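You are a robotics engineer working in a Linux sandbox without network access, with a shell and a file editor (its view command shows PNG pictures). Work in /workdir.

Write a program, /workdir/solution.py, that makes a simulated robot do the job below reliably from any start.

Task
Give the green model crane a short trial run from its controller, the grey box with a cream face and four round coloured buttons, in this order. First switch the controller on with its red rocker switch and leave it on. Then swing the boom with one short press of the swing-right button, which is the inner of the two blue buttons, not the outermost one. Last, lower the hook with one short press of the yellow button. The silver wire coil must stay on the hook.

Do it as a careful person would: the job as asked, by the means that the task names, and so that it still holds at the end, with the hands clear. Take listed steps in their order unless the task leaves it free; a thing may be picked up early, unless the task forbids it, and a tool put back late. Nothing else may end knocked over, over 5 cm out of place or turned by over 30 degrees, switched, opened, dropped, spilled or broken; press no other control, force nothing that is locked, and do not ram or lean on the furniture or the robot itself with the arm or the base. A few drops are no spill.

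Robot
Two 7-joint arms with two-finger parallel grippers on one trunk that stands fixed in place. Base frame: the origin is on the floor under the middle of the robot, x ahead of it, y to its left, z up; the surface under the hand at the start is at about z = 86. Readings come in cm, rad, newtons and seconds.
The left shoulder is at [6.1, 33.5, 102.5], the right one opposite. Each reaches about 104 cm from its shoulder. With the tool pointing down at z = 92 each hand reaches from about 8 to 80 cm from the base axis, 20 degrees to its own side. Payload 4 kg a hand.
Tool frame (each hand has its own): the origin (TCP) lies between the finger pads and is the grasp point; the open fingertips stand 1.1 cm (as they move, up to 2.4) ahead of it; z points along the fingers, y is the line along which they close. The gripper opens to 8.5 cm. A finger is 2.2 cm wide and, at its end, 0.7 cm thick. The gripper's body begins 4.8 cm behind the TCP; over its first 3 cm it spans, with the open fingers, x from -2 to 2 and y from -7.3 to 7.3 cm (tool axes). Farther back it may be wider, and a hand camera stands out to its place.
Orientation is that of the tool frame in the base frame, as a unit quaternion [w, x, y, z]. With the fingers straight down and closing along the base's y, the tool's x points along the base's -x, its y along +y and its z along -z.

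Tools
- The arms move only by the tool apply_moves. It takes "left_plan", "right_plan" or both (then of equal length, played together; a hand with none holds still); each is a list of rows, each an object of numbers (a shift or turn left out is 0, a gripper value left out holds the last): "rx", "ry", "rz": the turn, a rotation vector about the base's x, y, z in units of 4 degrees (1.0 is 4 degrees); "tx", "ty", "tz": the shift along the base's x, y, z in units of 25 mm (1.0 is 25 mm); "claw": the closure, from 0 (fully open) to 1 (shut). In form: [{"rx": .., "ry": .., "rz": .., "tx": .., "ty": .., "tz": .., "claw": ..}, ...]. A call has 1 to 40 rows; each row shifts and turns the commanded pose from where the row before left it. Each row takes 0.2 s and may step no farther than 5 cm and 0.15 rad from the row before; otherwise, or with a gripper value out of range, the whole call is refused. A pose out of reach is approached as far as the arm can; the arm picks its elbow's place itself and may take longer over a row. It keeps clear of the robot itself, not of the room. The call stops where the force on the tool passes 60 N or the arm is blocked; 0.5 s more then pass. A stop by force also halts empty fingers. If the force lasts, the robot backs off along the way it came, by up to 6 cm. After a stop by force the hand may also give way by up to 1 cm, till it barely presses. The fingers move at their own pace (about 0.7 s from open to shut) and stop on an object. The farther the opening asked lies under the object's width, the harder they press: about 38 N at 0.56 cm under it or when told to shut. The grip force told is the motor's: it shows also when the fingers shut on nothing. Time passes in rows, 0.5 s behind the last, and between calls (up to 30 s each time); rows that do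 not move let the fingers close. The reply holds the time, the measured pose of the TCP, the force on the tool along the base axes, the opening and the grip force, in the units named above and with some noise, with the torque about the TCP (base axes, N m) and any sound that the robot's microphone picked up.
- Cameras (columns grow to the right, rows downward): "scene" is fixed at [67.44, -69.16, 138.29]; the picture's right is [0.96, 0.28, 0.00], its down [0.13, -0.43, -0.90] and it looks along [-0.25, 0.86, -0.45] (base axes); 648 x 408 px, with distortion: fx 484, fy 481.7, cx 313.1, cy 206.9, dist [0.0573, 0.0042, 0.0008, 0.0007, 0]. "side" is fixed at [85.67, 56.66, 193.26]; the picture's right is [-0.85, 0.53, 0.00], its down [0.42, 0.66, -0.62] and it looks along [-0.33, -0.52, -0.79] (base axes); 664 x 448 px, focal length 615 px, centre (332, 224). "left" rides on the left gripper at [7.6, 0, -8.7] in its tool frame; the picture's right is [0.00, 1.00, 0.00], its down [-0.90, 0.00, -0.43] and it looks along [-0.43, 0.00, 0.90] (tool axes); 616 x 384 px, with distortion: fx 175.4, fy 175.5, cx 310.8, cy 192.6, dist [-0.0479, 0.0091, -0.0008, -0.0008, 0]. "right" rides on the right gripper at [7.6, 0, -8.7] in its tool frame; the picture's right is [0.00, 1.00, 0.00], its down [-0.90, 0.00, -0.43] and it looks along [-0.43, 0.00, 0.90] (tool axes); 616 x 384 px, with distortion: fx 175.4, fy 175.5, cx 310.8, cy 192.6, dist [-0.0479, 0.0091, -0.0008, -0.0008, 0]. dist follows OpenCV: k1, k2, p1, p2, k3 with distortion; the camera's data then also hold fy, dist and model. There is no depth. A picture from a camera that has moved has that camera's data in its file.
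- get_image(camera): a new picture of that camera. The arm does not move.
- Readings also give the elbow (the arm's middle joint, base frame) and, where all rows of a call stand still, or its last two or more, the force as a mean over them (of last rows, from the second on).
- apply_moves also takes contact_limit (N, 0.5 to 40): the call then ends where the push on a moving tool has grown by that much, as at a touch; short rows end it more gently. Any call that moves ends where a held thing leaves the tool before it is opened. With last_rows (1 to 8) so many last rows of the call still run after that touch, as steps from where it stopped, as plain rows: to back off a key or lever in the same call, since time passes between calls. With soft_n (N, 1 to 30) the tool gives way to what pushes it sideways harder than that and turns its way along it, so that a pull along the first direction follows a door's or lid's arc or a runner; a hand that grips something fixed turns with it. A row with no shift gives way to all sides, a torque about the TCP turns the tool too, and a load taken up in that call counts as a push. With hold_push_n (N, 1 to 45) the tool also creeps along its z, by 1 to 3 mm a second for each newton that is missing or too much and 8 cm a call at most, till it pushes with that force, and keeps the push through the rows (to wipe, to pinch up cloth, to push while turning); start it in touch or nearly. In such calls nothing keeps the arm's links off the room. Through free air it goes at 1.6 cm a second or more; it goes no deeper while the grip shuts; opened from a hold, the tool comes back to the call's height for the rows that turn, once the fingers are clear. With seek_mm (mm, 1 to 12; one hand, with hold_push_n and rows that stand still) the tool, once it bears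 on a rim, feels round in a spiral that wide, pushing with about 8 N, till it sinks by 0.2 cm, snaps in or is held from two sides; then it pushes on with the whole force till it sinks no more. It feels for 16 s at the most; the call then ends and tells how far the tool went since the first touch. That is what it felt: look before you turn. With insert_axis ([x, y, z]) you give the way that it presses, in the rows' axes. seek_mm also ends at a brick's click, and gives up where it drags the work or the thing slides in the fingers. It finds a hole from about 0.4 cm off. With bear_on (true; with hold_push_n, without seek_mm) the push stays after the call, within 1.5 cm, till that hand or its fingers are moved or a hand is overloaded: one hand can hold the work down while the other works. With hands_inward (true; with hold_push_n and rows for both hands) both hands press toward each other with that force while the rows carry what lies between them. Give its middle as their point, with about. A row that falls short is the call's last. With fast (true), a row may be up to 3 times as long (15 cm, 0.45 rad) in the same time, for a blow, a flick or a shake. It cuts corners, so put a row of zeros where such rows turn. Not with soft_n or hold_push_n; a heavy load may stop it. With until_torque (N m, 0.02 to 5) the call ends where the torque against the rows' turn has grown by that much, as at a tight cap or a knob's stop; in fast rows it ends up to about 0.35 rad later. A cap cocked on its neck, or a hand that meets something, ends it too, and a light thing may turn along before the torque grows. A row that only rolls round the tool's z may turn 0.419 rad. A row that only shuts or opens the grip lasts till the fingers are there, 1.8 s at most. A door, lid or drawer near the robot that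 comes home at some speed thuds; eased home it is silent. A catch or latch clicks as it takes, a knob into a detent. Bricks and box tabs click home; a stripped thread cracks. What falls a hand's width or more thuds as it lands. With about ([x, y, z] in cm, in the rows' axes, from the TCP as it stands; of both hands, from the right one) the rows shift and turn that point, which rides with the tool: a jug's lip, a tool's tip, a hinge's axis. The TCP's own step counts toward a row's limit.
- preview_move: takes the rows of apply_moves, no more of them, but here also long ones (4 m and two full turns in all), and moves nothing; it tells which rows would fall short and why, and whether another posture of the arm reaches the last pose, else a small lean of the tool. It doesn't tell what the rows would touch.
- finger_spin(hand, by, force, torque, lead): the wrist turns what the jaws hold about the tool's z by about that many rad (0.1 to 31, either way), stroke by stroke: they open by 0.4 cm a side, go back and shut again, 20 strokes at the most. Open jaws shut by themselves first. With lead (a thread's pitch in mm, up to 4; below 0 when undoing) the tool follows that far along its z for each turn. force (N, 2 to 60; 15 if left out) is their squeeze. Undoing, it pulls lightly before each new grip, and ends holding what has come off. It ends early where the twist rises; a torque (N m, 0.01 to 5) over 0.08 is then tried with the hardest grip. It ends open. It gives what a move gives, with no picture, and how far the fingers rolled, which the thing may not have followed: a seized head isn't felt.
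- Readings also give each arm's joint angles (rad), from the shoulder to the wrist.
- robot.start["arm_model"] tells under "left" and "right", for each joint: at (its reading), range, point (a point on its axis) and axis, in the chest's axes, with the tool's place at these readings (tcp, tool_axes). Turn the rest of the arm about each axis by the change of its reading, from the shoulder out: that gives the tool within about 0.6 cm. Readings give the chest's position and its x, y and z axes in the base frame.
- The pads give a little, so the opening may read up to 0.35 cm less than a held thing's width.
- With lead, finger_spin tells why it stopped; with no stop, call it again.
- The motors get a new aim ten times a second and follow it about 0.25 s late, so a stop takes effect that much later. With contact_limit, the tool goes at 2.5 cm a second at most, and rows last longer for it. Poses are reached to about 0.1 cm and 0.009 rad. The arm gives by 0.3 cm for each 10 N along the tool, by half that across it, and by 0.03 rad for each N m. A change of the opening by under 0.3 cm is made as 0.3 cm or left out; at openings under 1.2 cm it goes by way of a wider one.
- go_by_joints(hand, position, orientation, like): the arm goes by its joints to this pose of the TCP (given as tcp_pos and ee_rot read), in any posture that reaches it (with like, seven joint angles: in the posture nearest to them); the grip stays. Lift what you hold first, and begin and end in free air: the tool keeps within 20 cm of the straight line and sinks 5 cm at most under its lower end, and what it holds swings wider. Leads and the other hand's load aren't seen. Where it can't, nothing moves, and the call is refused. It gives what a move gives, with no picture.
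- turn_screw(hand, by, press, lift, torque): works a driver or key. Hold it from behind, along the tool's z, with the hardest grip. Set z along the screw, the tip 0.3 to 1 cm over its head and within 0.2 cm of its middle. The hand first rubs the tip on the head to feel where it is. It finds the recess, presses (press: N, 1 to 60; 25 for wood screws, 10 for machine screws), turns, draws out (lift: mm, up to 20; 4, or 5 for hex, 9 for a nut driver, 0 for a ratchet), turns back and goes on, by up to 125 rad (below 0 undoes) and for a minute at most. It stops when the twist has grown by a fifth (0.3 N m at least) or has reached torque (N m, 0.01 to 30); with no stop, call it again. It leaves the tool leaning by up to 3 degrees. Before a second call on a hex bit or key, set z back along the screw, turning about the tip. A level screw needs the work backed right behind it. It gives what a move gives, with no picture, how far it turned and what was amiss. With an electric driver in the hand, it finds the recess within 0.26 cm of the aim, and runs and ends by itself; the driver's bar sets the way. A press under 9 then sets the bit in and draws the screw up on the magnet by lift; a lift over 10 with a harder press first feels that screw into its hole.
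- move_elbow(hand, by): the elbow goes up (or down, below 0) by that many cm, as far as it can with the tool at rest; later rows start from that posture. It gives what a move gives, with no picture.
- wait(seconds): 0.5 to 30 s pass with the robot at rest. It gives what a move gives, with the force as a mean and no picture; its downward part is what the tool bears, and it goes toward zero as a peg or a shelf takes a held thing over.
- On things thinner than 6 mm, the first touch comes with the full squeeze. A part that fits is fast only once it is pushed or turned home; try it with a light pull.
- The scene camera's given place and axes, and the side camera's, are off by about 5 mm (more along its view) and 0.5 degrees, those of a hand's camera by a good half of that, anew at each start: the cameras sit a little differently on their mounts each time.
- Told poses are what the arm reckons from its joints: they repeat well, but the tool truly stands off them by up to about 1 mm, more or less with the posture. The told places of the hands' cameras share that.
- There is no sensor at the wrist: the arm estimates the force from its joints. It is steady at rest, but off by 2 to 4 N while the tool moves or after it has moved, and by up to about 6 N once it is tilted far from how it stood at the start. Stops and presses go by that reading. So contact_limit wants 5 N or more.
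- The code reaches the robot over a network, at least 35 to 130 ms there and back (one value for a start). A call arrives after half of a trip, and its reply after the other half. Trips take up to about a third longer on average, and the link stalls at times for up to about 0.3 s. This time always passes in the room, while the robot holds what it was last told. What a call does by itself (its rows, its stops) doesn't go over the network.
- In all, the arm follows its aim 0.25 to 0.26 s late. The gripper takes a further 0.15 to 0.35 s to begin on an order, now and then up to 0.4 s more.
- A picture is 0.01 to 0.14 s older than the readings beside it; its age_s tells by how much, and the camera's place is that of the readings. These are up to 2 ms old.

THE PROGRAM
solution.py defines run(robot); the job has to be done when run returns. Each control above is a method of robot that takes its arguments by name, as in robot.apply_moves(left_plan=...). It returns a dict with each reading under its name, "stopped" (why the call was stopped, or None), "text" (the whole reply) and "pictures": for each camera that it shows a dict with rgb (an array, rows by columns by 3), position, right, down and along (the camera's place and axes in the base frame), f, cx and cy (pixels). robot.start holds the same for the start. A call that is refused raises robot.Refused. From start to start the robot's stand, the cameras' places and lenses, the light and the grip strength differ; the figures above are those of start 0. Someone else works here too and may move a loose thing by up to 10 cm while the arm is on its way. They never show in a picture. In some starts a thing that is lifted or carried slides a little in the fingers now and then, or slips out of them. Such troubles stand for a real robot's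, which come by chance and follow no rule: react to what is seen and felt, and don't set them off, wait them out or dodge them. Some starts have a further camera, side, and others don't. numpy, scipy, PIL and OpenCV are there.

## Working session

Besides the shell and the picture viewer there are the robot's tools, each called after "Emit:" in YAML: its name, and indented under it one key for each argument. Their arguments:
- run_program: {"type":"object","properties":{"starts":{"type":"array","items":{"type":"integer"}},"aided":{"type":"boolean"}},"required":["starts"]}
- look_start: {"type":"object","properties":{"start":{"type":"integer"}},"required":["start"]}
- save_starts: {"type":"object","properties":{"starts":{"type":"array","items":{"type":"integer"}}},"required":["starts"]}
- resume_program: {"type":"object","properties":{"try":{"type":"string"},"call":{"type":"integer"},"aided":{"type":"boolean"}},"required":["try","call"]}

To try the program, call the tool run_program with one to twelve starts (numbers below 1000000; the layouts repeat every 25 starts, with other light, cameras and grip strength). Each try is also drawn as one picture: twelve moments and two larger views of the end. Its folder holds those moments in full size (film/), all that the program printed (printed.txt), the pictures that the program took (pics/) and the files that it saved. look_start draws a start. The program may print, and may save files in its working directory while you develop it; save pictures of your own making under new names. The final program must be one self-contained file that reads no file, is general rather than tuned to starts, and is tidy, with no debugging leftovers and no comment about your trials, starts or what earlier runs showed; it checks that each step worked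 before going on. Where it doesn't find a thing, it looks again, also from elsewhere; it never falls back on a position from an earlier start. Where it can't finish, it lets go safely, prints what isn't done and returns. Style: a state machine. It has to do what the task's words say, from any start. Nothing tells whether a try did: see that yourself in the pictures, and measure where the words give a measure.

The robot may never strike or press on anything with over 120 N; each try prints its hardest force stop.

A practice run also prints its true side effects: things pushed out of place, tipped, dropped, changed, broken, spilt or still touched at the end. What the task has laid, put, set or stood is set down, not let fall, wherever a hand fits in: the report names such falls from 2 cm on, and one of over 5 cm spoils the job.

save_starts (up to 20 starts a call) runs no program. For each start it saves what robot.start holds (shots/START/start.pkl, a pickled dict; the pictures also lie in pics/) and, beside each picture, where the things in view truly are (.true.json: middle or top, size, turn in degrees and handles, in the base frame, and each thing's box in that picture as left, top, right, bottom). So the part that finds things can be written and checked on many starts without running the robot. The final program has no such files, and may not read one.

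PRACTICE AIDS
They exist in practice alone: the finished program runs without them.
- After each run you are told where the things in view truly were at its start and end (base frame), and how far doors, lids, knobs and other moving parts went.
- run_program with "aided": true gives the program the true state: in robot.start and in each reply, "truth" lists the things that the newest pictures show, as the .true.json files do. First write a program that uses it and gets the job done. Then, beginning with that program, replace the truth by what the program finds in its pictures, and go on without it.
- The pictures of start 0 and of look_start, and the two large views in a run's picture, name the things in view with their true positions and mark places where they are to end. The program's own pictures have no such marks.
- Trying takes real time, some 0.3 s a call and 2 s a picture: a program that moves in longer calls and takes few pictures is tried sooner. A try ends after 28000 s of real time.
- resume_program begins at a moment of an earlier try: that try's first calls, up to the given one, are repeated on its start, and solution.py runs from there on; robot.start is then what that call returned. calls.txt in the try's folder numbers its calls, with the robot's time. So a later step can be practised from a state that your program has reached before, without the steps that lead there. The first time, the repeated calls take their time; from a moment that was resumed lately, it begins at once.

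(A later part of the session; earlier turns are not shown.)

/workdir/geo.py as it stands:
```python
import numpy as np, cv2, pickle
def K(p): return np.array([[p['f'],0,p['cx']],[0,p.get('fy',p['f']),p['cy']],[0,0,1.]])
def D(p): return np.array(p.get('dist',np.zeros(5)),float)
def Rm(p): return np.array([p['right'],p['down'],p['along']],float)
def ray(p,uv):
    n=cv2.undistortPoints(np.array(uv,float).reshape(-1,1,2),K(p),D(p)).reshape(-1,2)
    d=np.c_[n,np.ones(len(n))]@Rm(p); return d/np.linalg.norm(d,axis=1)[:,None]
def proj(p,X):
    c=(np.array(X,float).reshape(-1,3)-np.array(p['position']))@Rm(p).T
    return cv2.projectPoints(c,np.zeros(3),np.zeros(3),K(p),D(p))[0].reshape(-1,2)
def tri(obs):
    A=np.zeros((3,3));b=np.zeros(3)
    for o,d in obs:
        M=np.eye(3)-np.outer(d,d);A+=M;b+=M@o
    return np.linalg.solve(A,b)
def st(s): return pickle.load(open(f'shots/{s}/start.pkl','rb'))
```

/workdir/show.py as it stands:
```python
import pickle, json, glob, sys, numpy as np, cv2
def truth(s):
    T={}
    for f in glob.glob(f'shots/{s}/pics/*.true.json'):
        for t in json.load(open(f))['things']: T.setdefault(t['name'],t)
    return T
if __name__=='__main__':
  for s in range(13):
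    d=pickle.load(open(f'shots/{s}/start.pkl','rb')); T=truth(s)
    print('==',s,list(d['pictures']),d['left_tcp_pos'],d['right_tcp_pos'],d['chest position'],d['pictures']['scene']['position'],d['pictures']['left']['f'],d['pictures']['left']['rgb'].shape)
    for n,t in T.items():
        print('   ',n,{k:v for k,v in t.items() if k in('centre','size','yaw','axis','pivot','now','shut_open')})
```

View /workdir/v/a.png

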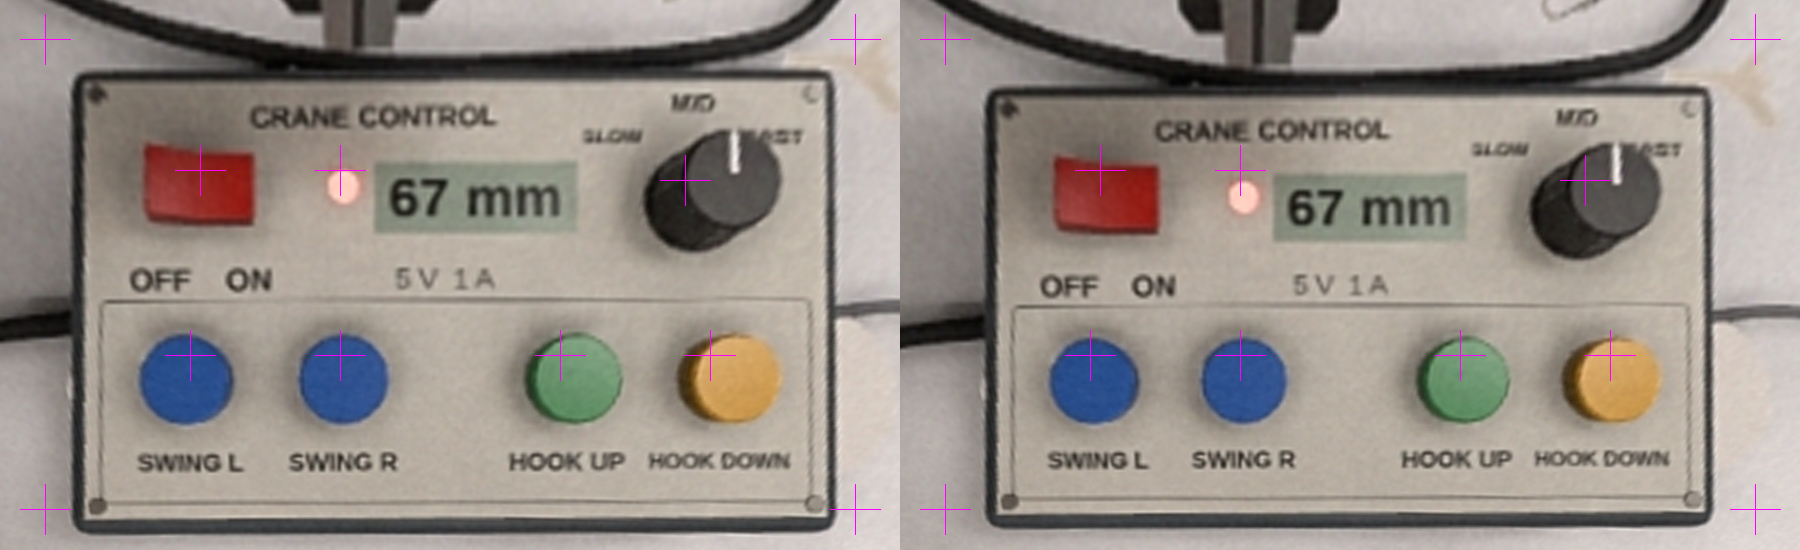

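```bash
cd /workdir; cat > solution.py <<'E'
"""Trial run of the model crane: switch its controller on, swing the boom right, lower the hook.

One hand presses the controls with its shut fingertips and aims with its own camera. The other
hand holds its camera in front of the crane and sees whether each press had its effect.
Lengths are in cm, in the base frame unless said otherwise.
"""
from dataclasses import dataclass
from enum import Enum, auto

import cv2
import numpy as np
from scipy.optimize import least_squares
from scipy.spatial.transform import Rotation

HANDS = ("left", "right")
SIDE = {"left": 1.0, "right": -1.0}
UP = np.array([0.0, 0.0, 1.0])
BENCH_Z = 86.0

# The controller's face, from its middle: x from the buttons to the rocker, y along the buttons.
BOX_HEIGHT = 4.0
BUTTON_HEIGHT = 0.6
BUTTON_RADIUS = 0.85
HOOK_DOWN, HOOK_UP = (-1.6, -5.2), (-1.6, -2.2)
SWING_RIGHT, SWING_LEFT = (-1.6, 2.2), (-1.6, 5.2)
ROCKER, ROCKER_ON_END, LAMP = (2.1, 5.0), (2.1, 4.0), (2.1, 2.2)
ROCKER_ON_HEIGHT = 0.5
BUTTONS = (("yellow", HOOK_DOWN), ("green", HOOK_UP), ("blue", SWING_RIGHT), ("blue", SWING_LEFT))
MARKS = BUTTONS + (("red", ROCKER),)

# The shut fingers lean forward and press with the edge of their end that faces the camera.
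FINGER_EDGE = np.array([1.1, 0.0, 2.4])
FINGERS_THICKNESS = 1.4
EDGE_SETBACK = 0.35
PRESS_LEANS = (15.0, 25.0, 35.0)
HOVER = 3.0
STROKE_START = 0.7
STROKE_DEPTHS = (0.8, 1.1, 1.4)
STROKE_HOLD_ROWS = 3
ROCKER_FORCE = 8.0

# Places to look over the bench from: TCP ahead, to the hand's own side, above the bench; lean.
SURVEY_POSES = ((42.0, 17.0, 26.0, 50.0), (46.0, 12.0, 32.0, 35.0), (42.0, 32.0, 26.0, 50.0))
WATCH_LEAN = 45.0
WATCH_DISTANCES = (16.0, 20.0)
WATCH_HEIGHT = 12.5
COIL_SPAN = (2.0, 4.8)


class Unfinished(Exception):
    """The job cannot safely go on."""


# --------------------------------------------------------------------------- pictures

class View:
    """A white-balanced picture with its camera's geometry."""

    def __init__(self, picture):
        rgb = picture["rgb"].astype(np.float32)
        grey = rgb.mean(axis=2)
        white = np.median(rgb[grey >= np.percentile(grey, 80)], axis=0)
        self.rgb = rgb / np.maximum(white, 1.0)
        self.grey = self.rgb.mean(axis=2)
        self.position = np.array(picture["position"], float)
        self.axes = np.array([picture["right"], picture["down"], picture["along"]], float)
        self.focal = np.array([picture["f"], picture.get("fy", picture["f"])], float)
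        self.centre = np.array([picture["cx"], picture["cy"]], float)
        self.dist = np.array(picture.get("dist", np.zeros(5)), float)

    def colour(self, name):
        """How strongly each pixel shows the named colour, from 0 to 1."""
        r, g, b = cv2.split(self.rgb)
        excess = {"yellow": np.minimum(r, g) - b, "green": g - np.maximum(r, b),
                  "blue": b - np.maximum(r, g), "red": r - np.maximum(g, b)}[name]
        return np.maximum(excess, 0) / (self.rgb.max(axis=2) + 0.08)

    def project(self, points):
        local = (np.asarray(points, float) - self.position) @ self.axes.T
        depth = np.maximum(local[..., 2], 1e-3)
        x, y = np.clip(local[..., 0] / depth, -4, 4), np.clip(local[..., 1] / depth, -4, 4)
        k1, k2, p1, p2, k3 = self.dist
        r2 = x * x + y * y
        radial = 1 + r2 * (k1 + r2 * (k2 + r2 * k3))
        bent = np.stack([x * radial + 2 * p1 * x * y + p2 * (r2 + 2 * x * x),
                         y * radial + 2 * p2 * x * y + p1 * (r2 + 2 * y * y)], axis=-1)
        return np.where(local[..., 2:] > 0, bent * self.focal + self.centre, -1e3)

    def ray(self, pixel):
        bent = ((np.asarray(pixel, float) - self.centre) / self.focal).reshape(1, 1, 2)
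        direction = np.append(cv2.undistortPoints(bent, np.eye(3), self.dist), 1.0) @ self.axes
        return direction / np.linalg.norm(direction)

    def sample(self, image, points):
        """The image's values where a grid of points appears in it."""
        pixels = self.project(points).astype(np.float32)
        return cv2.remap(image, pixels[..., 0], pixels[..., 1], cv2.INTER_LINEAR)

    def correct_mount(self, offset):
        """Moves the camera by an offset given in its own axes."""
        self.position = self.position + offset @ self.axes


def level_grid(centre, half_size, cell):
    """Points on a level square about the centre; rows run along x, columns along y."""
    steps = np.arange(-half_size, half_size + cell / 2, cell)
    x, y = np.meshgrid(steps, steps, indexing="ij")
    return np.asarray(centre, float) + np.stack([x, y, np.zeros_like(x)], axis=-1)


def blobs(mask):
    """The connected parts of a mask as arrays of (column, row), the largest first."""
    count, labels = cv2.connectedComponents(mask.astype(np.uint8))
    rows, columns = np.nonzero(labels)
    pixels, owner = np.stack([columns, rows], axis=1), labels[rows, columns]
    return sorted((pixels[owner == k] for k in range(1, count)), key=len, reverse=True)


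def mount_offset(view, edge):
    """How far the hand camera sits off its told place, across its sight of the fingers' edge.

    None where the shut fingertips do not stand out against a brighter ground.
    """
    zoom, reach, band = 4, 30, 12
    expected = view.project(edge)
    depth = (edge - view.position) @ view.axes[2]
    half = round(zoom * view.focal[0] * FINGERS_THICKNESS / 2 / depth)
    window = cv2.getRectSubPix(view.grey, (2 * reach, 2 * reach), tuple(map(float, expected)))
    window = cv2.resize(window, None, fx=zoom, fy=zoom, interpolation=cv2.INTER_LINEAR)
    sums = cv2.integral(window)
    shifts = np.arange(-14 * zoom, 14 * zoom + 1)
    v, u = np.meshgrid(reach * zoom + shifts, reach * zoom + shifts, indexing="ij")

    def mean(top, bottom, left, right):
        total = (sums[v + bottom, u + right] - sums[v + top, u + right]
                 - sums[v + bottom, u + left] + sums[v + top, u + left])
        return total / ((bottom - top) * (right - left))

    edges = np.stack([mean(-band, 0, -half, half) - mean(0, band, -half, half),
                      mean(0, band, -half - band, -half) - mean(0, band, -half, band - half),
                      mean(0, band, half, half + band) - mean(0, band, half - band, half)])
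    row, column = np.unravel_index(np.argmax(edges.sum(axis=0)), v.shape)
    if edges[:, row, column].min() < 0.15:
        return None
    seen = view.ray(expected + np.array([shifts[column], shifts[row]]) / zoom)
    sight = edge - view.position
    return view.axes @ (sight - seen * (sight @ seen))


# --------------------------------------------------------------------------- the controller

@dataclass
class Panel:
    """The controller's face: its middle and its turn about the vertical."""
    middle: np.ndarray
    yaw: float

    def point(self, place, height=0.0):
        return self.middle + Rotation.from_euler("z", self.yaw).apply([*place, height])


def spot_panel(view):
    """Searches the bench for the pattern of coloured controls. Returns (score, panel or None)."""
    cell = 0.3
    grid = level_grid([60.0, 0.0, BENCH_Z + BOX_HEIGHT + BUTTON_HEIGHT / 2], 48.0, cell)
    spots = {}
    for name in {name for name, _ in MARKS}:
        plan = view.sample(view.colour(name), grid)
        peak = cv2.GaussianBlur(plan, (0, 0), 0.4 / cell) - cv2.GaussianBlur(plan, (0, 0), 1.6 / cell)
        spots[name] = np.tanh(np.maximum(peak, 0) / 0.08)
    best_score, best = 0.0, None
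    for yaw in np.radians(np.arange(-180, 180, 4)):
        turned = Panel(np.zeros(3), yaw)
        score = sum(np.roll(spots[name], -np.round(turned.point(place)[:2] / cell).astype(int), (0, 1))
                    for name, place in MARKS)
        at = np.unravel_index(np.argmax(score), score.shape)
        if score[at] > max(best_score, 3.2):
            best_score, best = float(score[at]), Panel(grid[at] - UP * BUTTON_HEIGHT / 2, yaw)
    return best_score, best


def button_pixel(view, name, near):
    """The pixel in the middle of the whole button of that colour near a point, or None."""
    cell = 0.06
    grid = level_grid(near, 2.1, cell)
    plan = cv2.GaussianBlur(view.sample(view.colour(name), grid), (0, 0), 1.5)
    inner = np.linalg.norm(grid - near, axis=-1) < BUTTON_RADIUS
    ground, peak = np.percentile(plan, 30), np.percentile(plan[inner], 65)
    if peak - ground < 0.08:
        return None
    parts = [b for b in blobs(plan > (ground + peak) / 2) if inner[b[:, 1], b[:, 0]].mean() > 0.3]
    if not parts or not 0.75 < len(parts[0]) * cell ** 2 / (np.pi * BUTTON_RADIUS ** 2) < 2.0:
        return None
    return view.project(grid[parts[0][:, 1], parts[0][:, 0]].mean(axis=0))


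def measure_panel(view):
    """The panel fitted to its four buttons in a close picture, or None."""
    _, panel = spot_panel(view)
    if panel is None:
        return None

    def middles(pose):
        return [Panel(pose[:3], pose[3]).point(place, BUTTON_HEIGHT / 2) for _, place in BUTTONS]

    pose = np.append(panel.middle, panel.yaw)
    for _ in range(2):
        seen = [button_pixel(view, name, near) for (name, _), near in zip(BUTTONS, middles(pose))]
        if any(pixel is None for pixel in seen):
            return None
        fit = least_squares(lambda p: (view.project(middles(p)) - seen).ravel(), pose)
        pose = fit.x
    return Panel(pose[:3], pose[3]) if np.abs(fit.fun).max() < 2.0 else None


def lamp_is_lit(view, panel):
    """Lit, the lamp is redder than the cream face round it, and at least as bright in red."""
    middle = panel.point(LAMP, 0.1)
    grid = level_grid(middle, 0.8, 0.05)
    distance = np.linalg.norm(grid - middle, axis=-1)
    patch = view.sample(view.rgb, grid)
    lamp, face = np.median(patch[distance < 0.25], axis=0), np.median(patch[distance > 0.6], axis=0)
    gain = lamp / np.maximum(face, 1e-3)
    return gain[0] > 0.92 and gain[0] - gain[1] > 0.06


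# --------------------------------------------------------------------------- the crane

def green_parts(view):
    return blobs(cv2.GaussianBlur(view.colour("green"), (0, 0), 0.7) > 0.1)


def spot_crane(views):
    """The middle of the crane: a large green thing that two views place above the bench."""
    sights = [(view, view.ray(part.mean(axis=0)), len(part))
              for view in views for part in green_parts(view)[:3]]
    best_area, best = 3.0, None
    for k, (one, ray_one, pixels_one) in enumerate(sights):
        for two, ray_two, pixels_two in sights[:k]:
            if one is two or ray_one @ ray_two > 0.99:
                continue
            (a, b), *_ = np.linalg.lstsq(np.stack([ray_one, -ray_two], axis=1),
                                         two.position - one.position, rcond=None)
            ends = one.position + a * ray_one, two.position + b * ray_two
            middle = np.mean(ends, axis=0)
            area = min(pixels_one * (a * ray_one @ one.axes[2] / one.focal[0]) ** 2,
                       pixels_two * (b * ray_two @ two.axes[2] / two.focal[0]) ** 2)
            if (min(a, b) > 10 and np.linalg.norm(ends[0] - ends[1]) < 2.5
                    and 6 < middle[2] - BENCH_Z < 16 and area > best_area):
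                best_area, best = area, middle
    return best


class CraneSight:
    """The watcher's picture, laid on an upright plane through the crane.

    `tip` and `block` are the boom's tip and the green hook block as (leftward, upward) on that
    plane, or None where they are not seen.
    """
    CELL = 0.1

    def __init__(self, view, crane):
        steps = np.arange(-12.0, 12.0, self.CELL)
        self.places = np.stack(np.meshgrid(steps, steps), axis=-1)
        grid = crane + np.concatenate([np.zeros_like(self.places[..., :1]), self.places], axis=-1)
        grey = view.sample(view.grey, grid)
        self.grey = grey / max(np.median(grey), 1e-3)
        green = cv2.GaussianBlur(view.sample(view.colour("green"), grid), (0, 0), 1.0)
        parts = [self.places[b[:, 1], b[:, 0]] for b in blobs(green > 0.1) if len(b) >= 12]
        self.tip = self.block = None
        if not parts or np.ptp(parts[0][:, 1]) < 6:
            return
        boom = parts[0]
        self.tip = boom[boom[:, 1] > boom[:, 1].max() - 0.6].mean(axis=0)
        hanging = [part.mean(axis=0) for part in parts[1:] if np.ptp(part, axis=0).max() < 2]
        hanging = [p for p in hanging if abs(p[0] - self.tip[0]) < 1 and 3 < self.tip[1] - p[1] < 13]
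        if hanging:
            self.block = max(hanging, key=lambda p: p[1])

    def coil_area(self, earlier):
        """The area (cm2) below the hook that differs from each of the earlier sights."""
        below = self.block - self.places
        zone = (np.abs(below[..., 0]) < 1.4) & (below[..., 1] > COIL_SPAN[0]) & (below[..., 1] < COIL_SPAN[1])
        change = np.min([np.abs(cv2.GaussianBlur(self.grey - sight.grey, (0, 0), 1.0))
                         for sight in earlier], axis=0)
        return np.count_nonzero(change[zone] > 0.1) * self.CELL ** 2


def boom_travel(before, after):
    """How far the boom's tip has moved in the picture, or None if that cannot be seen."""
    if before is None or after is None or before.tip is None or after.tip is None:
        return None
    return float(np.linalg.norm(after.tip - before.tip))


def hook_travel(before, after):
    """How far the hook has gone down, or None if that cannot be seen."""
    if before is None or after is None or before.block is None or after.block is None:
        return None
    return float(before.block[1] - after.block[1])


# --------------------------------------------------------------------------- the arms

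def tool_turn(lean, yaw=0.0):
    """Fingers down, leaned forward by `lean` degrees, then turned by `yaw` rad about the vertical."""
    return Rotation.from_euler("yz", [np.pi - np.radians(lean), yaw])


def plan_row(shift=(0, 0, 0), turn=(0, 0, 0)):
    values = [*(np.asarray(shift) / 2.5), *(np.degrees(turn) / 4)]
    return dict(zip(("tx", "ty", "tz", "rx", "ry", "rz"), map(float, values)))


class Arms:
    """Straight moves of the hands, with the newest readings."""

    def __init__(self, robot):
        self.robot = robot
        self.readings = robot.start

    def pose(self, hand):
        w, x, y, z = self.readings[f"{hand}_ee_rot"]
        return np.array(self.readings[f"{hand}_tcp_pos"], float), Rotation.from_quat([x, y, z, w])

    def edge(self, hand):
        position, turn = self.pose(hand)
        return position + turn.apply(FINGER_EDGE)

    def way_to(self, hand, position, turn):
        now, turned = self.pose(hand)
        return position - now, (turn * turned.inv()).as_rotvec()

    def reaches(self, hand, position, turn):
        row = plan_row(*self.way_to(hand, position, turn))
        return "short" not in self.robot.preview_move(**{f"{hand}_plan": [row]})["text"]

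    def play(self, plans, **options):
        self.readings = self.robot.apply_moves(
            **{f"{hand}_plan": rows for hand, rows in plans.items()}, **options)
        return self.readings

    def move(self, goals, claw=None):
        """Takes each named hand to its (position, turn), and checks that nothing stopped it."""
        ways = {hand: self.way_to(hand, *goal) for hand, goal in goals.items()}
        count = max(int(max(np.linalg.norm(shift) / 2.5, np.linalg.norm(turn) / 0.1)) + 1
                    for shift, turn in ways.values())
        count = min(count, 38) if claw is None else min(max(count, 6), 38)
        grip = {} if claw is None else {"claw": claw}
        plans = {hand: [{**plan_row(shift / count, turn / count), **grip}] * count + [plan_row()] * 2
                 for hand, (shift, turn) in ways.items()}
        if self.play(plans)["stopped"]:
            raise Unfinished(f"a move was stopped: {self.readings['stopped']}")

    def wait(self, seconds):
        self.readings = self.robot.wait(seconds=seconds)

    def look(self, camera):
        return View(self.robot.get_image(camera=camera)["pictures"][camera])


# --------------------------------------------------------------------------- the job

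class State(Enum):
    SURVEY = auto()
    POST_WATCHER = auto()
    APPROACH = auto()
    SWITCH_ON = auto()
    SWING_BOOM = auto()
    LOWER_HOOK = auto()
    INSPECT = auto()
    WITHDRAW = auto()
    END = auto()


class TrialRun:
    """The state machine; the method of each state returns the next state."""

    def __init__(self, robot):
        self.robot = robot
        self.arms = Arms(robot)
        self.home = {hand: self.arms.pose(hand) for hand in HANDS}
        self.fixed_cameras = [name for name in robot.start["pictures"] if name not in HANDS]
        self.presser, self.watcher = HANDS
        self.panel = self.crane = None
        self.lean = PRESS_LEANS[0]
        self.mount_offsets = []
        self.face_z = None
        self.sights = []
        self.to_do = {State.SWITCH_ON: "switch the controller on",
                      State.SWING_BOOM: "swing the boom",
                      State.LOWER_HOOK: "lower the hook",
                      State.INSPECT: "confirm that the controller is on and the coil on the hook",
                      State.WITHDRAW: "take the hands clear"}

    def run(self):
        steps = {State.SURVEY: self.survey, State.POST_WATCHER: self.post_watcher,
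                 State.APPROACH: self.approach, State.SWITCH_ON: self.switch_on,
                 State.SWING_BOOM: self.swing_boom, State.LOWER_HOOK: self.lower_hook,
                 State.INSPECT: self.inspect, State.WITHDRAW: self.withdraw}
        state = State.SURVEY
        while state is not State.END:
            try:
                following = steps[state]()
                self.to_do.pop(state, None)
            except (Unfinished, self.robot.Refused) as trouble:
                print(f"Stopped in {state.name}: {trouble}")
                following = State.END if state is State.WITHDRAW else State.WITHDRAW
            state = following
        print("Not done: " + "; ".join(self.to_do.values()) if self.to_do else "Trial run done.")

    # ---- states

    def survey(self):
        views = [View(self.robot.start["pictures"][name]) for name in self.fixed_cameras]
        hand_views = []
        for ahead, aside, height, lean in SURVEY_POSES:
            self.arms.move({hand: (np.array([ahead, SIDE[hand] * aside, BENCH_Z + height]), tool_turn(lean))
                            for hand in HANDS}, claw=0.0)
            hand_views += [self.arms.look(hand) for hand in HANDS]
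            self.panel = self.best_panel(hand_views[-2:]) or self.panel or self.best_panel(views)
            self.crane = spot_crane(hand_views)
            if self.crane is None:
                self.crane = spot_crane(hand_views + views)
            if self.panel is not None and self.crane is not None:
                break
        if self.panel is None:
            raise Unfinished("the controller was not found")
        if self.crane is None:
            print("The crane was not found; the presses are checked by their clicks alone.")
            return State.APPROACH
        if self.crane[1] > self.panel.middle[1]:
            self.presser, self.watcher = self.watcher, self.presser
        return State.POST_WATCHER

    def post_watcher(self):
        for distance in WATCH_DISTANCES:
            position = np.array([self.crane[0] - distance, self.crane[1], BENCH_Z + WATCH_HEIGHT])
            self.arms.move({self.watcher: (position, tool_turn(WATCH_LEAN))})
            if self.watch_crane().block is not None:
                break
        return State.APPROACH

    def approach(self):
        self.choose_lean()
        turn = self.press_turn()
        for back, height in ((14.0, 10.0), (2.0, 7.0)):
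            edge = self.panel.middle + [-back, 0.0, height]
            self.arms.move({self.presser: (edge - turn.apply(FINGER_EDGE), turn)}, claw=1.0)
            view = self.presser_view()
            self.panel = measure_panel(view) or self.best_panel([view]) or self.panel
        if self.arms.readings[f"{self.presser}_opening"] > 0.4:
            raise Unfinished("the fingers did not shut")
        return State.SWITCH_ON

    def switch_on(self):
        for attempt in range(4):
            view = self.hover_over(ROCKER_ON_END)
            if lamp_is_lit(view, self.panel):
                return State.SWING_BOOM
            if attempt < 3:
                self.push_rocker(ROCKER_FORCE + 3 * attempt)
        raise Unfinished("the controller's lamp stays dark")

    def swing_boom(self):
        self.press_once(SWING_RIGHT, "boom", boom_travel)
        return State.LOWER_HOOK

    def lower_hook(self):
        self.press_once(HOOK_DOWN, "hook", hook_travel)
        return State.INSPECT

    def inspect(self):
        if not lamp_is_lit(self.hover_over(ROCKER_ON_END), self.panel):
            raise Unfinished("the controller's lamp has gone out")
        sight = self.watch_crane()
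        if sight is None or sight.block is None:
            raise Unfinished("the hook cannot be seen")
        area = sight.coil_area(self.sights)
        print(f"Coil: {area:.1f} cm2 seen under the hook.")
        if area < 0.25:
            raise Unfinished("no coil is seen on the hook")
        return State.WITHDRAW

    def withdraw(self):
        for hand in (self.presser, self.watcher):
            position, turn = self.arms.pose(hand)
            clear = position + [-4.0, 0.0, 0.0]
            clear[2] = max(position[2], BENCH_Z + 20.0)
            self.arms.move({hand: (clear, turn)})
        self.arms.move(self.home)
        return State.END

    # ---- seeing

    @staticmethod
    def best_panel(views):
        return max((spot_panel(view) for view in views), key=lambda found: found[0], default=(0, None))[1]

    def watch_crane(self):
        return None if self.crane is None else CraneSight(self.arms.look(self.watcher), self.crane)

    def presser_view(self):
        """A picture of the pressing hand, its camera's place corrected by the fingertips in it."""
        view = self.arms.look(self.presser)
        offset = mount_offset(view, self.arms.edge(self.presser))
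        if offset is not None:
            self.mount_offsets.append(offset)
        if self.mount_offsets:
            view.correct_mount(np.median(self.mount_offsets, axis=0))
        return view

    def search_again(self, view):
        """Finds a controller that the close picture does not show whole, backing off if need be."""
        panel = self.best_panel([view])
        for _ in range(2):
            if panel is not None and np.linalg.norm(panel.middle - self.panel.middle) > 1.0:
                break
            position, turn = self.arms.pose(self.presser)
            self.arms.move({self.presser: (position + [-4.0, 0.0, 7.0], turn)})
            panel = self.best_panel([self.presser_view()])
            if panel is not None:
                break
        panel = panel or self.best_panel([self.arms.look(name) for name in self.fixed_cameras])
        if panel is None:
            raise Unfinished("the controller is no longer seen")
        return panel

    # ---- pressing

    def press_turn(self):
        """The fingers close along the row of buttons and lean away from the robot."""
        return tool_turn(self.lean, (self.panel.yaw + np.pi / 2) % np.pi - np.pi / 2)

    def press_pose(self, place, height):
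        """The TCP's pose with the fingers' edge that high over the top of a control."""
        turn = self.press_turn()
        forward = turn.apply([0.0, 0.0, 1.0]) * [1, 1, 0]
        edge = self.panel.point(place) - EDGE_SETBACK * forward / np.linalg.norm(forward)
        edge[2] = (edge[2] if self.face_z is None else self.face_z) + BUTTON_HEIGHT + height
        return edge - turn.apply(FINGER_EDGE), turn

    def choose_lean(self):
        for self.lean in PRESS_LEANS:
            if all(self.arms.reaches(self.presser, *self.press_pose(place, HOVER))
                   for place in (ROCKER_ON_END, SWING_RIGHT, HOOK_DOWN)):
                return
        raise Unfinished("the controller is out of reach")

    def hover_over(self, place):
        """Holds the fingertips over a control until a fresh picture confirms it; returns that."""
        for _ in range(7):
            self.arms.move({self.presser: self.press_pose(place, HOVER)})
            view = self.presser_view()
            panel = measure_panel(view)
            self.panel = panel or self.search_again(view)
            shift, turn = self.arms.way_to(self.presser, *self.press_pose(place, HOVER))
            if panel is not None and np.linalg.norm(shift) < 0.6 and np.linalg.norm(turn) < 0.1:
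                return view
            if np.linalg.norm(shift) > 2.0:
                self.choose_lean()
        raise Unfinished("the fingers could not be lined up with the control")

    def push_rocker(self, force):
        """Pushes the rocker's ON end down to its stop, which also gives the face's true height."""
        start, _ = self.arms.way_to(self.presser, *self.press_pose(ROCKER_ON_END, 1.2))
        rows = [plan_row(start)] + [plan_row(-0.15 * UP)] * 20
        reply = self.arms.play({self.presser: rows}, contact_limit=force)
        felt = self.arms.edge(self.presser)[2] - ROCKER_ON_HEIGHT
        if reply["stopped"] and reply.get("heard") and abs(felt - self.panel.middle[2]) < 1.0:
            self.face_z = felt
        self.arms.play({self.presser: [plan_row(HOVER / 2 * UP)] * 2})

    def stroke(self, place, depth):
        """Down, a moment's hold and up again in one call, so that no delay lengthens the press."""
        start, _ = self.arms.way_to(self.presser, *self.press_pose(place, STROKE_START))
        down = -(STROKE_START + depth) * UP
        rows = ([plan_row(start / 2)] * 2 + [plan_row(), plan_row(down)] + [plan_row()] * STROKE_HOLD_ROWS
                + [plan_row(-down), plan_row((HOVER - STROKE_START) * UP)])
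        reply = self.arms.play({self.presser: rows})
        if reply["stopped"]:
            raise Unfinished(f"the press was stopped: {reply['stopped']}")
        return "click" in str(reply.get("heard"))

    def press_once(self, place, part, travel):
        """One press of a button. It is tried anew only if it neither clicked nor moved the crane."""
        for depth in STROKE_DEPTHS:
            before = self.watch_crane()
            self.hover_over(place)
            clicked = self.stroke(place, depth)
            self.arms.wait(3.0)
            moved = travel(before, self.watch_crane())
            if clicked or (moved is not None and moved > 0.2):
                break
        else:
            raise Unfinished(f"the button for the {part} did not go down")
        self.sights.append(before)
        if moved is None:
            print(f"The button clicked; the {part} could not be seen.")
        elif moved > 0.2:
            print(f"The {part} moved by {moved:.1f} cm in the picture.")
        else:
            raise Unfinished(f"the button clicked, but the {part} did not move")


def run(robot):
    TrialRun(robot).run()
E
cat > t_spot.py <<'E'
import solution as S, numpy as np, time
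from geo import st
from show import truth
for s in range(13):
    d=st(s);c=np.array(truth(s)['crane controller']['centre'])+[0,0,2];o=[]
    for n,p in d['pictures'].items():
        t=time.time();sc,pn=S.spot_panel(S.View(p))
        o.append(f"{n} {sc:.1f} "+('-' if pn is None else f"{np.round(pn.middle-c,1)[:2]} {np.degrees(pn.yaw):.0f}"))
    print(s,' | '.join(o),round(time.time()-t,2))
print(S.tool_turn(15).as_matrix().round(2))
E
python3 t_spot.py
```

```text
0 scene 5.0 [ 0.4 -0.4] 0 | right 0.0 - | left 4.0 [-0.8 -0.4] -4 | side 5.0 [ 0.1 -0.7] 0 0.12
1 scene 5.0 [ 0.4 -0.8] 0 | right 4.0 [-0.5 -1.1] 0 | left 3.9 [-0.8  0.1] 0 | side 5.0 [0.1 0.1] 0 0.12
2 scene 5.0 [0.5 1.1] 0 | right 0.0 - | left 0.0 - | side 5.0 [-0.7 -0.1] 0 0.13
3 scene 4.9 [ 0.2 -1.1] 0 | right 4.0 [-0.1 -0.2] 0 | left 0.0 - | side 5.0 [-0.1 -0.5] 0 0.12
4 scene 5.0 [-0.8 -1.3] 0 | right 3.7 [-0.2 -0.4] -4 | left 0.0 - | side 5.0 [-0.2 -0.4] 0 0.12
5 scene 5.0 [ 1.3 -2.3] 0 | right 4.0 [0.1 0.1] 4 | left 0.0 - | side 5.0 [-0.2  0.1] 0 0.12
6 scene 5.0 [-1.6 -1.6] 0 | right 0.0 - | left 4.0 [-0.1 -0.1] 0 | side 5.0 [0.2 0.2] 0 0.12
7 scene 5.0 [-0.4  0.1] 0 | right 0.0 - | left 0.0 - | side 5.0 [-0.7  0.1] 0 0.12
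8 scene 5.0 [0.1 2. ] 0 | right 0.0 - | left 0.0 - | side 5.0 [-0.2  0.2] 0 0.13
9 scene 5.0 [-0.8  0.1] 0 | right 0.0 - | left 0.0 - | side 5.0 [0.1 0.1] 0 0.12
10 scene 5.0 [-0.1  2.6] 0 | right 4.0 [-0.4 -0.1] 0 | left 0.0 - | side 5.0 [ 0.2 -0.4] 0 0.14
11 scene 5.0 [-0.7 -0.2] 0 | right 0.0 - | left 0.0 - | side 5.0 [-0.1 -0.2] 0 0.12
12 scene 5.0 [-0.8 -1. ] 0 | right 4.2 [-0.5  0.2] 0 | left 0.0 - | side 4.9 [0.1 0.2] 0 0.13
[[-0.97  0.    0.26]
 [ 0.    1.    0.  ]
 [-0.26  0.   -0.97]]
```

Emit:
run_program:
  starts: [0,1,2,3]

```text
start 0: the program ran to its end; ended at 44 s after 35 calls; force stops 0; side effects: none; picture: runs/007_start0/film.png
truly, at the start (base frame, cm): crane power switch middle [62.9, 7.3, 90.3], turned to -12.0 degrees (shut -12.0, open 12.0); swing right button middle [59.2, 4.4, 90.3], slid to -0.0 (shut 0.0, open 0.3); hook down button middle [59.2, -3.0, 90.3], slid to -0.0 (shut 0.0, open 0.3); solder coil middle [67.3, -20.5, 91.7], turned -118.0 degrees; swing left button middle [59.2, 7.4, 90.3], slid to -0.0 (shut 0.0, open 0.3); hook up button middle [59.2, 0.0, 90.3], slid to -0.0 (shut 0.0, open 0.3); speed dial middle [62.7, -2.5, 90.7], turned to -0.0 degrees (shut -60.0, open 60.0); crane hook middle [67.3, -20.5, 93.7], turned to -0.0 degrees (shut -100.0, open 100.0); crane controller middle [60.8, 2.2, 88.0], turned -90.0 degrees; control cable middle [61.7, -12.7, 86.3]; crane controller cord middle [56.7, 35.1, 87.0]; connector box middle [65.2, -20.9, 88.0], turned -85.0 degrees; blue shop towel middle [42.3, 46.3, 86.1], its own corners [[31.6, 56.0, 86.2], [32.4, 36.2, 86.1], [52.3, 37.0, 86.1], [51.5, 56.7, 86.2]], 100% lying open; practice circuit board middle [66.8, 22.0, 86.5],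 turned -90.0 degrees; crane boom middle [72.0, -25.4, 95.2], turned to -0.0 degrees (shut 0.0, open 360.0); driver board middle [67.2, -18.1, 87.0], turned -90.0 degrees
truly, at the end (base frame, cm): crane power switch middle [62.9, 7.1, 90.3], turned to 12.0 degrees (shut -12.0, open 12.0); swing right button middle [59.2, 4.4, 90.3], slid to -0.0 (shut 0.0, open 0.3); hook down button middle [59.2, -3.0, 90.3], slid to -0.0 (shut 0.0, open 0.3); solder coil middle [70.0, -18.8, 90.6], turned -142.0 degrees; swing left button middle [59.2, 7.4, 90.3], slid to -0.0 (shut 0.0, open 0.3); hook up button middle [59.2, 0.0, 90.3], slid to -0.0 (shut 0.0, open 0.3); speed dial middle [62.7, -2.5, 90.7], turned to -0.0 degrees (shut -60.0, open 60.0); crane controller middle [60.8, 2.2, 88.0], turned -90.0 degrees; hoist line middle [70.0, -18.8, 96.9], slid to 0.77 (shut -3.0, open 4.6); control cable middle [61.7, -12.7, 86.3]; hoist line middle [70.0, -18.8, 95.2], slid to 1.15 (shut -4.4, open 6.9); crane controller cord middle [56.7, 35.1, 87.0]; connector box middle [65.2, -20.9, 88.0], turned -85.0 degrees; crane hook middle [70.0, -18.8, 92.6], turned to -0.1 degrees (shut -100.0, open 100.0); red wire middle [67.5, -18.1, 87.9]; blue shop towel middle [42.3, 46.3, 86.1], its own corners [[31.6, 56.0, 86.2], [32.4, 36.2, 86.1], [52.3, 37.0, 86.1], [51.5, 56.7, 86.2]], 100% lying open
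truly, parts that move: crane power switch turns from -12 (shut) to 12 (open) degrees: -12 at the start, -12 to 12 on the way, 12 at the end; swing right button slides from 0 (shut) to 3 (open) mm: -0 at the start, -0 to -0 on the way, -0 at the end; hook down button slides from 0 (shut) to 3 (open) mm: -0 at the start, -0 to -0 on the way, -0 at the end; swing left button slides from 0 (shut) to 3 (open) mm: -0 at the start, -0 to -0 on the way, -0 at the end; hook up button slides from 0 (shut) to 3 (open) mm: -0 at the start, -0 to -0 on the way, -0 at the end; speed dial turns from -60 (shut) to 60 (open) degrees: -0 at the start, -0 to -0 on the way, -0 at the end; crane hook turns from -100 (shut) to 100 (open) degrees: -0 at the start, -0.1 to -0 on the way, -0.1 at the end; crane boom turns from 0 (shut) to 360 (open) degrees: -0 at the start, -23.7 to -0 on the way, -23.7 at the end
The button clicked; the boom could not be seen.
The button clicked; the hook could not be seen.
Stopped in INSPECT: the controller's lamp has gone out
Not done: confirm that the controller is on and the coil on the hook

start 1: the program ran to its end; ended at 47 s after 36 calls; force stops 0; side effects: none; picture: runs/007_start1/film.png
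truly, at the start (base frame, cm): crane power switch middle [62.9, 2.3, 90.3], turned to -12.0 degrees (shut -12.0, open 12.0); swing right button middle [59.2, -0.6, 90.3], slid to -0.0 (shut 0.0, open 0.3); hook down button middle [59.2, -8.0, 90.3], slid to -0.0 (shut 0.0, open 0.3); solder coil middle [67.3, -25.5, 91.7], turned -118.0 degrees; hook up button middle [59.2, -5.0, 90.3], slid to -0.0 (shut 0.0, open 0.3); speed dial middle [62.7, -7.5, 90.7], turned to -0.0 degrees (shut -60.0, open 60.0); swing left button middle [59.2, 2.4, 90.3], slid to -0.0 (shut 0.0, open 0.3); hoist line middle [67.3, -25.5, 96.3], slid to 0.0 (shut -4.4, open 6.9); crane controller middle [60.8, -2.8, 88.0], turned -90.0 degrees; control cable middle [61.7, -17.7, 86.3]; crane hook middle [67.3, -25.5, 93.7], turned to -0.0 degrees (shut -100.0, open 100.0); crane controller cord middle [56.7, 30.1, 87.0]; connector box middle [65.2, -25.9, 88.0], turned -85.0 degrees
truly, at the end (base frame, cm): crane power switch middle [62.9, 2.1, 90.3], turned to 12.0 degrees (shut -12.0, open 12.0); swing right button middle [59.2, -0.6, 90.3], slid to -0.0 (shut 0.0, open 0.3); hook down button middle [59.2, -8.0, 90.3], slid to -0.0 (shut 0.0, open 0.3); solder coil middle [70.0, -23.8, 90.5], turned -142.0 degrees; hook up button middle [59.2, -5.0, 90.3], slid to -0.0 (shut 0.0, open 0.3); speed dial middle [62.7, -7.5, 90.7], turned to 0.0 degrees (shut -60.0, open 60.0); swing left button middle [59.2, 2.4, 90.3], slid to -0.0 (shut 0.0, open 0.3); crane controller middle [60.8, -2.8, 88.0], turned -90.0 degrees; control cable middle [61.7, -17.7, 86.3]; hoist line middle [70.0, -23.8, 96.9], slid to 0.8 (shut -3.0, open 4.6); hoist line middle [70.0, -23.8, 95.1], slid to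 1.21 (shut -4.4, open 6.9); crane controller cord middle [56.7, 30.1, 87.0]; connector box middle [65.2, -25.9, 88.0], turned -85.0 degrees; crane hook middle [70.0, -23.8, 92.5], turned to -0.1 degrees (shut -100.0, open 100.0); red wire middle [67.5, -23.1, 87.9]
truly, parts that move: crane power switch turns from -12 (shut) to 12 (open) degrees: -12 at the start, -12 to 12 on the way, 12 at the end; swing right button slides from 0 (shut) to 3 (open) mm: -0 at the start, -0 to -0 on the way, -0 at the end; hook down button slides from 0 (shut) to 3 (open) mm: -0 at the start, -0 to -0 on the way, -0 at the end; hook up button slides from 0 (shut) to 3 (open) mm: -0 at the start, -0 to -0 on the way, -0 at the end; speed dial turns from -60 (shut) to 60 (open) degrees: -0 at the start, -0 to -0 on the way, 0 at the end; swing left button slides from 0 (shut) to 3 (open) mm: -0 at the start, -0 to -0 on the way, -0 at the end; hoist line slides from -44 (shut) to 69 (open) mm: 0 at the start, 0 to 12.1 on the way, 12.1 at the end; crane hook turns from -100 (shut) to 100 (open) degrees: -0 at the start, -0.1 to -0 on the way, -0.1 at the end
The boom moved by 4.8 cm in the picture.
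The button clicked; the hook could not be seen.
Stopped in INSPECT: the hook cannot be seen
Not done: confirm that the controller is on and the coil on the hook

start 2: the program ran to its end; ended at 46 s after 36 calls; force stops 0; side effects: none; picture: runs/007_start2/film.png
truly, at the start (base frame, cm): crane power switch middle [67.9, 7.3, 90.3], turned to -12.0 degrees (shut -12.0, open 12.0); swing right button middle [64.2, 4.4, 90.3], slid to -0.0 (shut 0.0, open 0.3); hook down button middle [64.2, -3.0, 90.3], slid to -0.0 (shut 0.0, open 0.3); solder coil middle [72.3, -20.5, 91.7], turned -118.0 degrees; hook up button middle [64.2, 0.0, 90.3], slid to -0.0 (shut 0.0, open 0.3); speed dial middle [67.7, -2.5, 90.7], turned to -0.0 degrees (shut -60.0, open 60.0); crane hook middle [72.3, -20.5, 93.7], turned to -0.0 degrees (shut -100.0, open 100.0); control cable middle [66.7, -12.7, 86.3]; connector box middle [70.2, -20.9, 88.0], turned -85.0 degrees; crane controller middle [65.8, 2.2, 88.0], turned -90.0 degrees; swing left button middle [64.2, 7.4, 90.3], slid to -0.0 (shut 0.0, open 0.3); blue shop towel middle [47.3, 46.3, 86.1], its own corners [[36.6, 56.0, 86.2], [37.4, 36.2, 86.1], [57.3, 37.0, 86.1], [56.5, 56.7, 86.2]], 100% lying open; crane controller cord middle [61.7, 35.1, 87.0]; driver board middle [72.2, -18.1, 87.0], turned -90.0 degrees; crane boom middle [77.0, -25.4, 95.2], turned to -0.0 degrees (shut 0.0, open 360.0); dark red supply wire middle [74.9, -20.6, 88.7]
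truly, at the end (base frame, cm): crane power switch middle [67.9, 7.4, 90.3], turned to 12.0 degrees (shut -12.0, open 12.0); swing right button middle [64.2, 4.7, 90.3], slid to -0.0 (shut 0.0, open 0.3); hook down button middle [64.2, -2.7, 90.3], slid to -0.0 (shut 0.0, open 0.3); solder coil middle [75.0, -18.8, 90.6], turned -142.0 degrees; hook up button middle [64.2, 0.3, 90.3], slid to -0.0 (shut 0.0, open 0.3); hoist line middle [75.0, -18.8, 98.8], slid to 0.36 (shut -1.5, open 2.4); speed dial middle [67.7, -2.2, 90.7], turned to 0.0 degrees (shut -60.0, open 60.0); control cable middle [66.8, -12.5, 86.3]; hoist line middle [75.0, -18.8, 96.9], slid to 0.73 (shut -3.0, open 4.6); hoist line middle [75.0, -18.8, 95.2], slid to 1.09 (shut -4.4, open 6.9); connector box middle [70.2, -20.9, 88.0], turned -85.0 degrees; crane controller middle [65.8, 2.5, 88.0], turned -90.0 degrees; crane hook middle [75.0, -18.8, 92.6], turned to -0.1 degrees (shut -100.0, open 100.0); swing left button middle [64.2, 7.7, 90.3], slid to -0.0 (shut 0.0, open 0.3); red wire middle [72.5, -18.1, 87.9]; blue shop towel middle [47.3, 46.3, 86.1], its own corners [[36.6, 56.0, 86.2], [37.4, 36.2, 86.1], [57.3, 37.0, 86.1], [56.5, 56.7, 86.2]], 100% lying open
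truly, parts that move: crane power switch turns from -12 (shut) to 12 (open) degrees: -12 at the start, -12 to 12 on the way, 12 at the end; swing right button slides from 0 (shut) to 3 (open) mm: -0 at the start, -0 to -0 on the way, -0 at the end; hook down button slides from 0 (shut) to 3 (open) mm: -0 at the start, -0 to -0 on the way, -0 at the end; hook up button slides from 0 (shut) to 3 (open) mm: -0 at the start, -0 to -0 on the way, -0 at the end; speed dial turns from -60 (shut) to 60 (open) degrees: -0 at the start, -0 to -0 on the way, 0 at the end; crane hook turns from -100 (shut) to 100 (open) degrees: -0 at the start, -0.1 to -0 on the way, -0.1 at the end; swing left button slides from 0 (shut) to 3 (open) mm: -0 at the start, -0 to -0 on the way, -0 at the end; crane boom turns from 0 (shut) to 360 (open) degrees: -0 at the start, -23.9 to -0 on the way, -23.9 at the end
The button clicked; the boom could not be seen.
The button clicked; the hook could not be seen.
Stopped in INSPECT: the hook cannot be seen
Not done: confirm that the controller is on and the coil on the hook

start 3: the program ran to its end; ended at 46 s after 36 calls; force stops 0; side effects: none; picture: runs/007_start3/film.png
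truly, at the start (base frame, cm): crane power switch middle [67.9, 2.3, 90.3], turned to -12.0 degrees (shut -12.0, open 12.0); swing right button middle [64.2, -0.6, 90.3], slid to -0.0 (shut 0.0, open 0.3); hook down button middle [64.2, -8.0, 90.3], slid to -0.0 (shut 0.0, open 0.3); solder coil middle [72.3, -25.5, 91.7], turned -118.0 degrees; swing left button middle [64.2, 2.4, 90.3], slid to -0.0 (shut 0.0, open 0.3); crane controller cord middle [61.7, 30.1, 87.0]; hook up button middle [64.2, -5.0, 90.3], slid to -0.0 (shut 0.0, open 0.3); blue shop towel middle [47.3, 41.3, 86.1], its own corners [[36.6, 51.0, 86.2], [37.4, 31.2, 86.1], [57.3, 32.0, 86.1], [56.5, 51.7, 86.2]], 100% lying open; crane controller middle [65.8, -2.8, 88.0], turned -90.0 degrees; practice circuit board middle [71.8, 17.0, 86.5], turned -90.0 degrees; speed dial middle [67.7, -7.5, 90.7], turned to -0.0 degrees (shut -60.0, open 60.0); heat dial middle [80.9, 18.5, 92.9], turned to -60.0 degrees (shut -60.0, open 60.0); soldering station switch middle [80.9, 24.0, 92.5], turned to -12.0 degrees (shut -12.0, open 12.0)
truly, at the end (base frame, cm): crane power switch middle [67.9, 2.3, 90.3], turned to 12.0 degrees (shut -12.0, open 12.0); swing right button middle [64.2, -0.3, 90.3], slid to -0.0 (shut 0.0, open 0.3); hook down button middle [64.1, -7.7, 90.3], slid to -0.0 (shut 0.0, open 0.3); solder coil middle [75.2, -23.7, 90.5], turned -144.0 degrees; swing left button middle [64.2, 2.7, 90.3], slid to -0.0 (shut 0.0, open 0.3); crane controller cord middle [61.7, 30.3, 87.0]; hook up button middle [64.1, -4.7, 90.3], slid to -0.0 (shut 0.0, open 0.3); blue shop towel middle [47.3, 41.3, 86.1], its own corners [[36.6, 51.0, 86.2], [37.4, 31.2, 86.1], [57.3, 32.0, 86.1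], [56.5, 51.7, 86.2]], 100% lying open; crane controller middle [65.8, -2.6, 88.0], turned -91.0 degrees; practice circuit board middle [71.8, 17.0, 86.5], turned -90.0 degrees; speed dial middle [67.6, -7.3, 90.7], turned to -0.0 degrees (shut -60.0, open 60.0); heat dial middle [80.9, 18.5, 92.9], turned to -60.0 degrees (shut -60.0, open 60.0); soldering station switch middle [80.9, 24.0, 92.5], turned to -12.0 degrees (shut -12.0, open 12.0)
truly, parts that move: crane power switch turns from -12 (shut) to 12 (open) degrees: -12 at the start, -12 to 12 on the way, 12 at the end; swing right button slides from 0 (shut) to 3 (open) mm: -0 at the start, -0 to -0 on the way, -0 at the end; hook down button slides from 0 (shut) to 3 (open) mm: -0 at the start, -0 to -0 on the way, -0 at the end; swing left button slides from 0 (shut) to 3 (open) mm: -0 at the start, -0 to -0 on the way, -0 at the end; hook up button slides from 0 (shut) to 3 (open) mm: -0 at the start, -0 to -0 on the way, -0 at the end; speed dial turns from -60 (shut) to 60 (open) degrees: -0 at the start, -0 to -0 on the way, -0 at the end; heat dial turns from -60 (shut) to 60 (open) degrees: -60 at the start, -60 to -60 on the way, -60 at the end; soldering station switch turns from -12 (shut) to 12 (open) degrees: -12 at the start, -12 to -12 on the way, -12 at the end
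The boom moved by 5.6 cm in the picture.
The button clicked; the hook could not be seen.
Stopped in INSPECT: the hook cannot be seen
Not done: confirm that the controller is on and the coil on the hook
```

```bash
cd /workdir; cat > ld.py <<'E'
import json,glob,cv2,numpy as np,os
def pics(run,cam):
    out=[]
    for f in sorted(glob.glob(f'runs/{run}/pics/*_{cam}.json'))[1:]:
        p=json.load(open(f));p['rgb']=cv2.imread(f[:-5]+'.png')[:,:,::-1].copy();p['name']=os.path.basename(f);out.append(p)
    return out
E
cat runs/007_start0/calls.txt | tr '\n' ';'; python3 -c "
from ld import *
import solution as S
rows=[]
for s in (0,2):
    L=pics(f'007_start{s}','left');R=pics(f'007_start{s}','right')
    print([(p['name'],p['position']) for p in R])
    rows.append(np.hstack([L[0]['rgb'],R[0]['rgb'],R[-1]['rgb']]))
    rows.append(np.hstack([L[1]['rgb'],L[3]['rgb'],L[-1]['rgb']]))
    print(S.spot_crane([S.View(L[0]),S.View(R[0])]))
cv2.imwrite('v/a.png',np.vstack(rows)[:,:,::-1])
"
```

```text
1 2.8 s apply_moves;2 2.8 s get_image;3 2.9 s get_image;4 5.9 s apply_moves;5 5.9 s get_image;6 6.0 s preview_move;7 6.0 s preview_move;8 6.1 s preview_move;9 8.6 s apply_moves;10 8.7 s get_image;11 11.0 s apply_moves;12 11.1 s get_image;13 12.8 s apply_moves;14 12.8 s get_image;15 16.8 s apply_moves;16 17.8 s apply_moves;17 18.9 s apply_moves;18 18.9 s get_image;19 19.2 s get_image;20 20.6 s apply_moves;21 20.7 s get_image;22 23.2 s apply_moves;23 26.8 s wait;24 26.8 s get_image;25 26.9 s get_image;26 28.5 s apply_moves;27 28.5 s get_image;28 31.1 s apply_moves;29 34.6 s wait;30 34.6 s get_image;31 36.4 s apply_moves;32 36.5 s get_image;33 38.6 s apply_moves;34 40.6 s apply_moves;35 43.9 s apply_moves;[('003_right.json', [30.52, -16.98, 111.7]), ('006_right.json', [43.53, -24.66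, 99.1]), ('022_right.json', [43.52, -24.65, 99.1]), ('028_right.json', [43.52, -24.65, 99.1]), ('029_right.json', [43.52, -24.65, 99.1]), ('036_right.json', [43.52, -24.65, 99.1])]
[ 70.91994199 -24.72330701  95.19945453]
[('003_right.json', [30.42, -16.84, 111.74]), ('006_right.json', [48.08, -24.45, 99.19]), ('022_right.json', [48.06, -24.43, 99.2]), ('028_right.json', [48.06, -24.43, 99.2]), ('029_right.json', [48.06, -24.44, 99.2]), ('036_right.json', [48.06, -24.44, 99.2]), ('039_right.json', [48.06, -24.43, 99.2])]
[ 75.61626572 -24.46019734  95.43799084]
```

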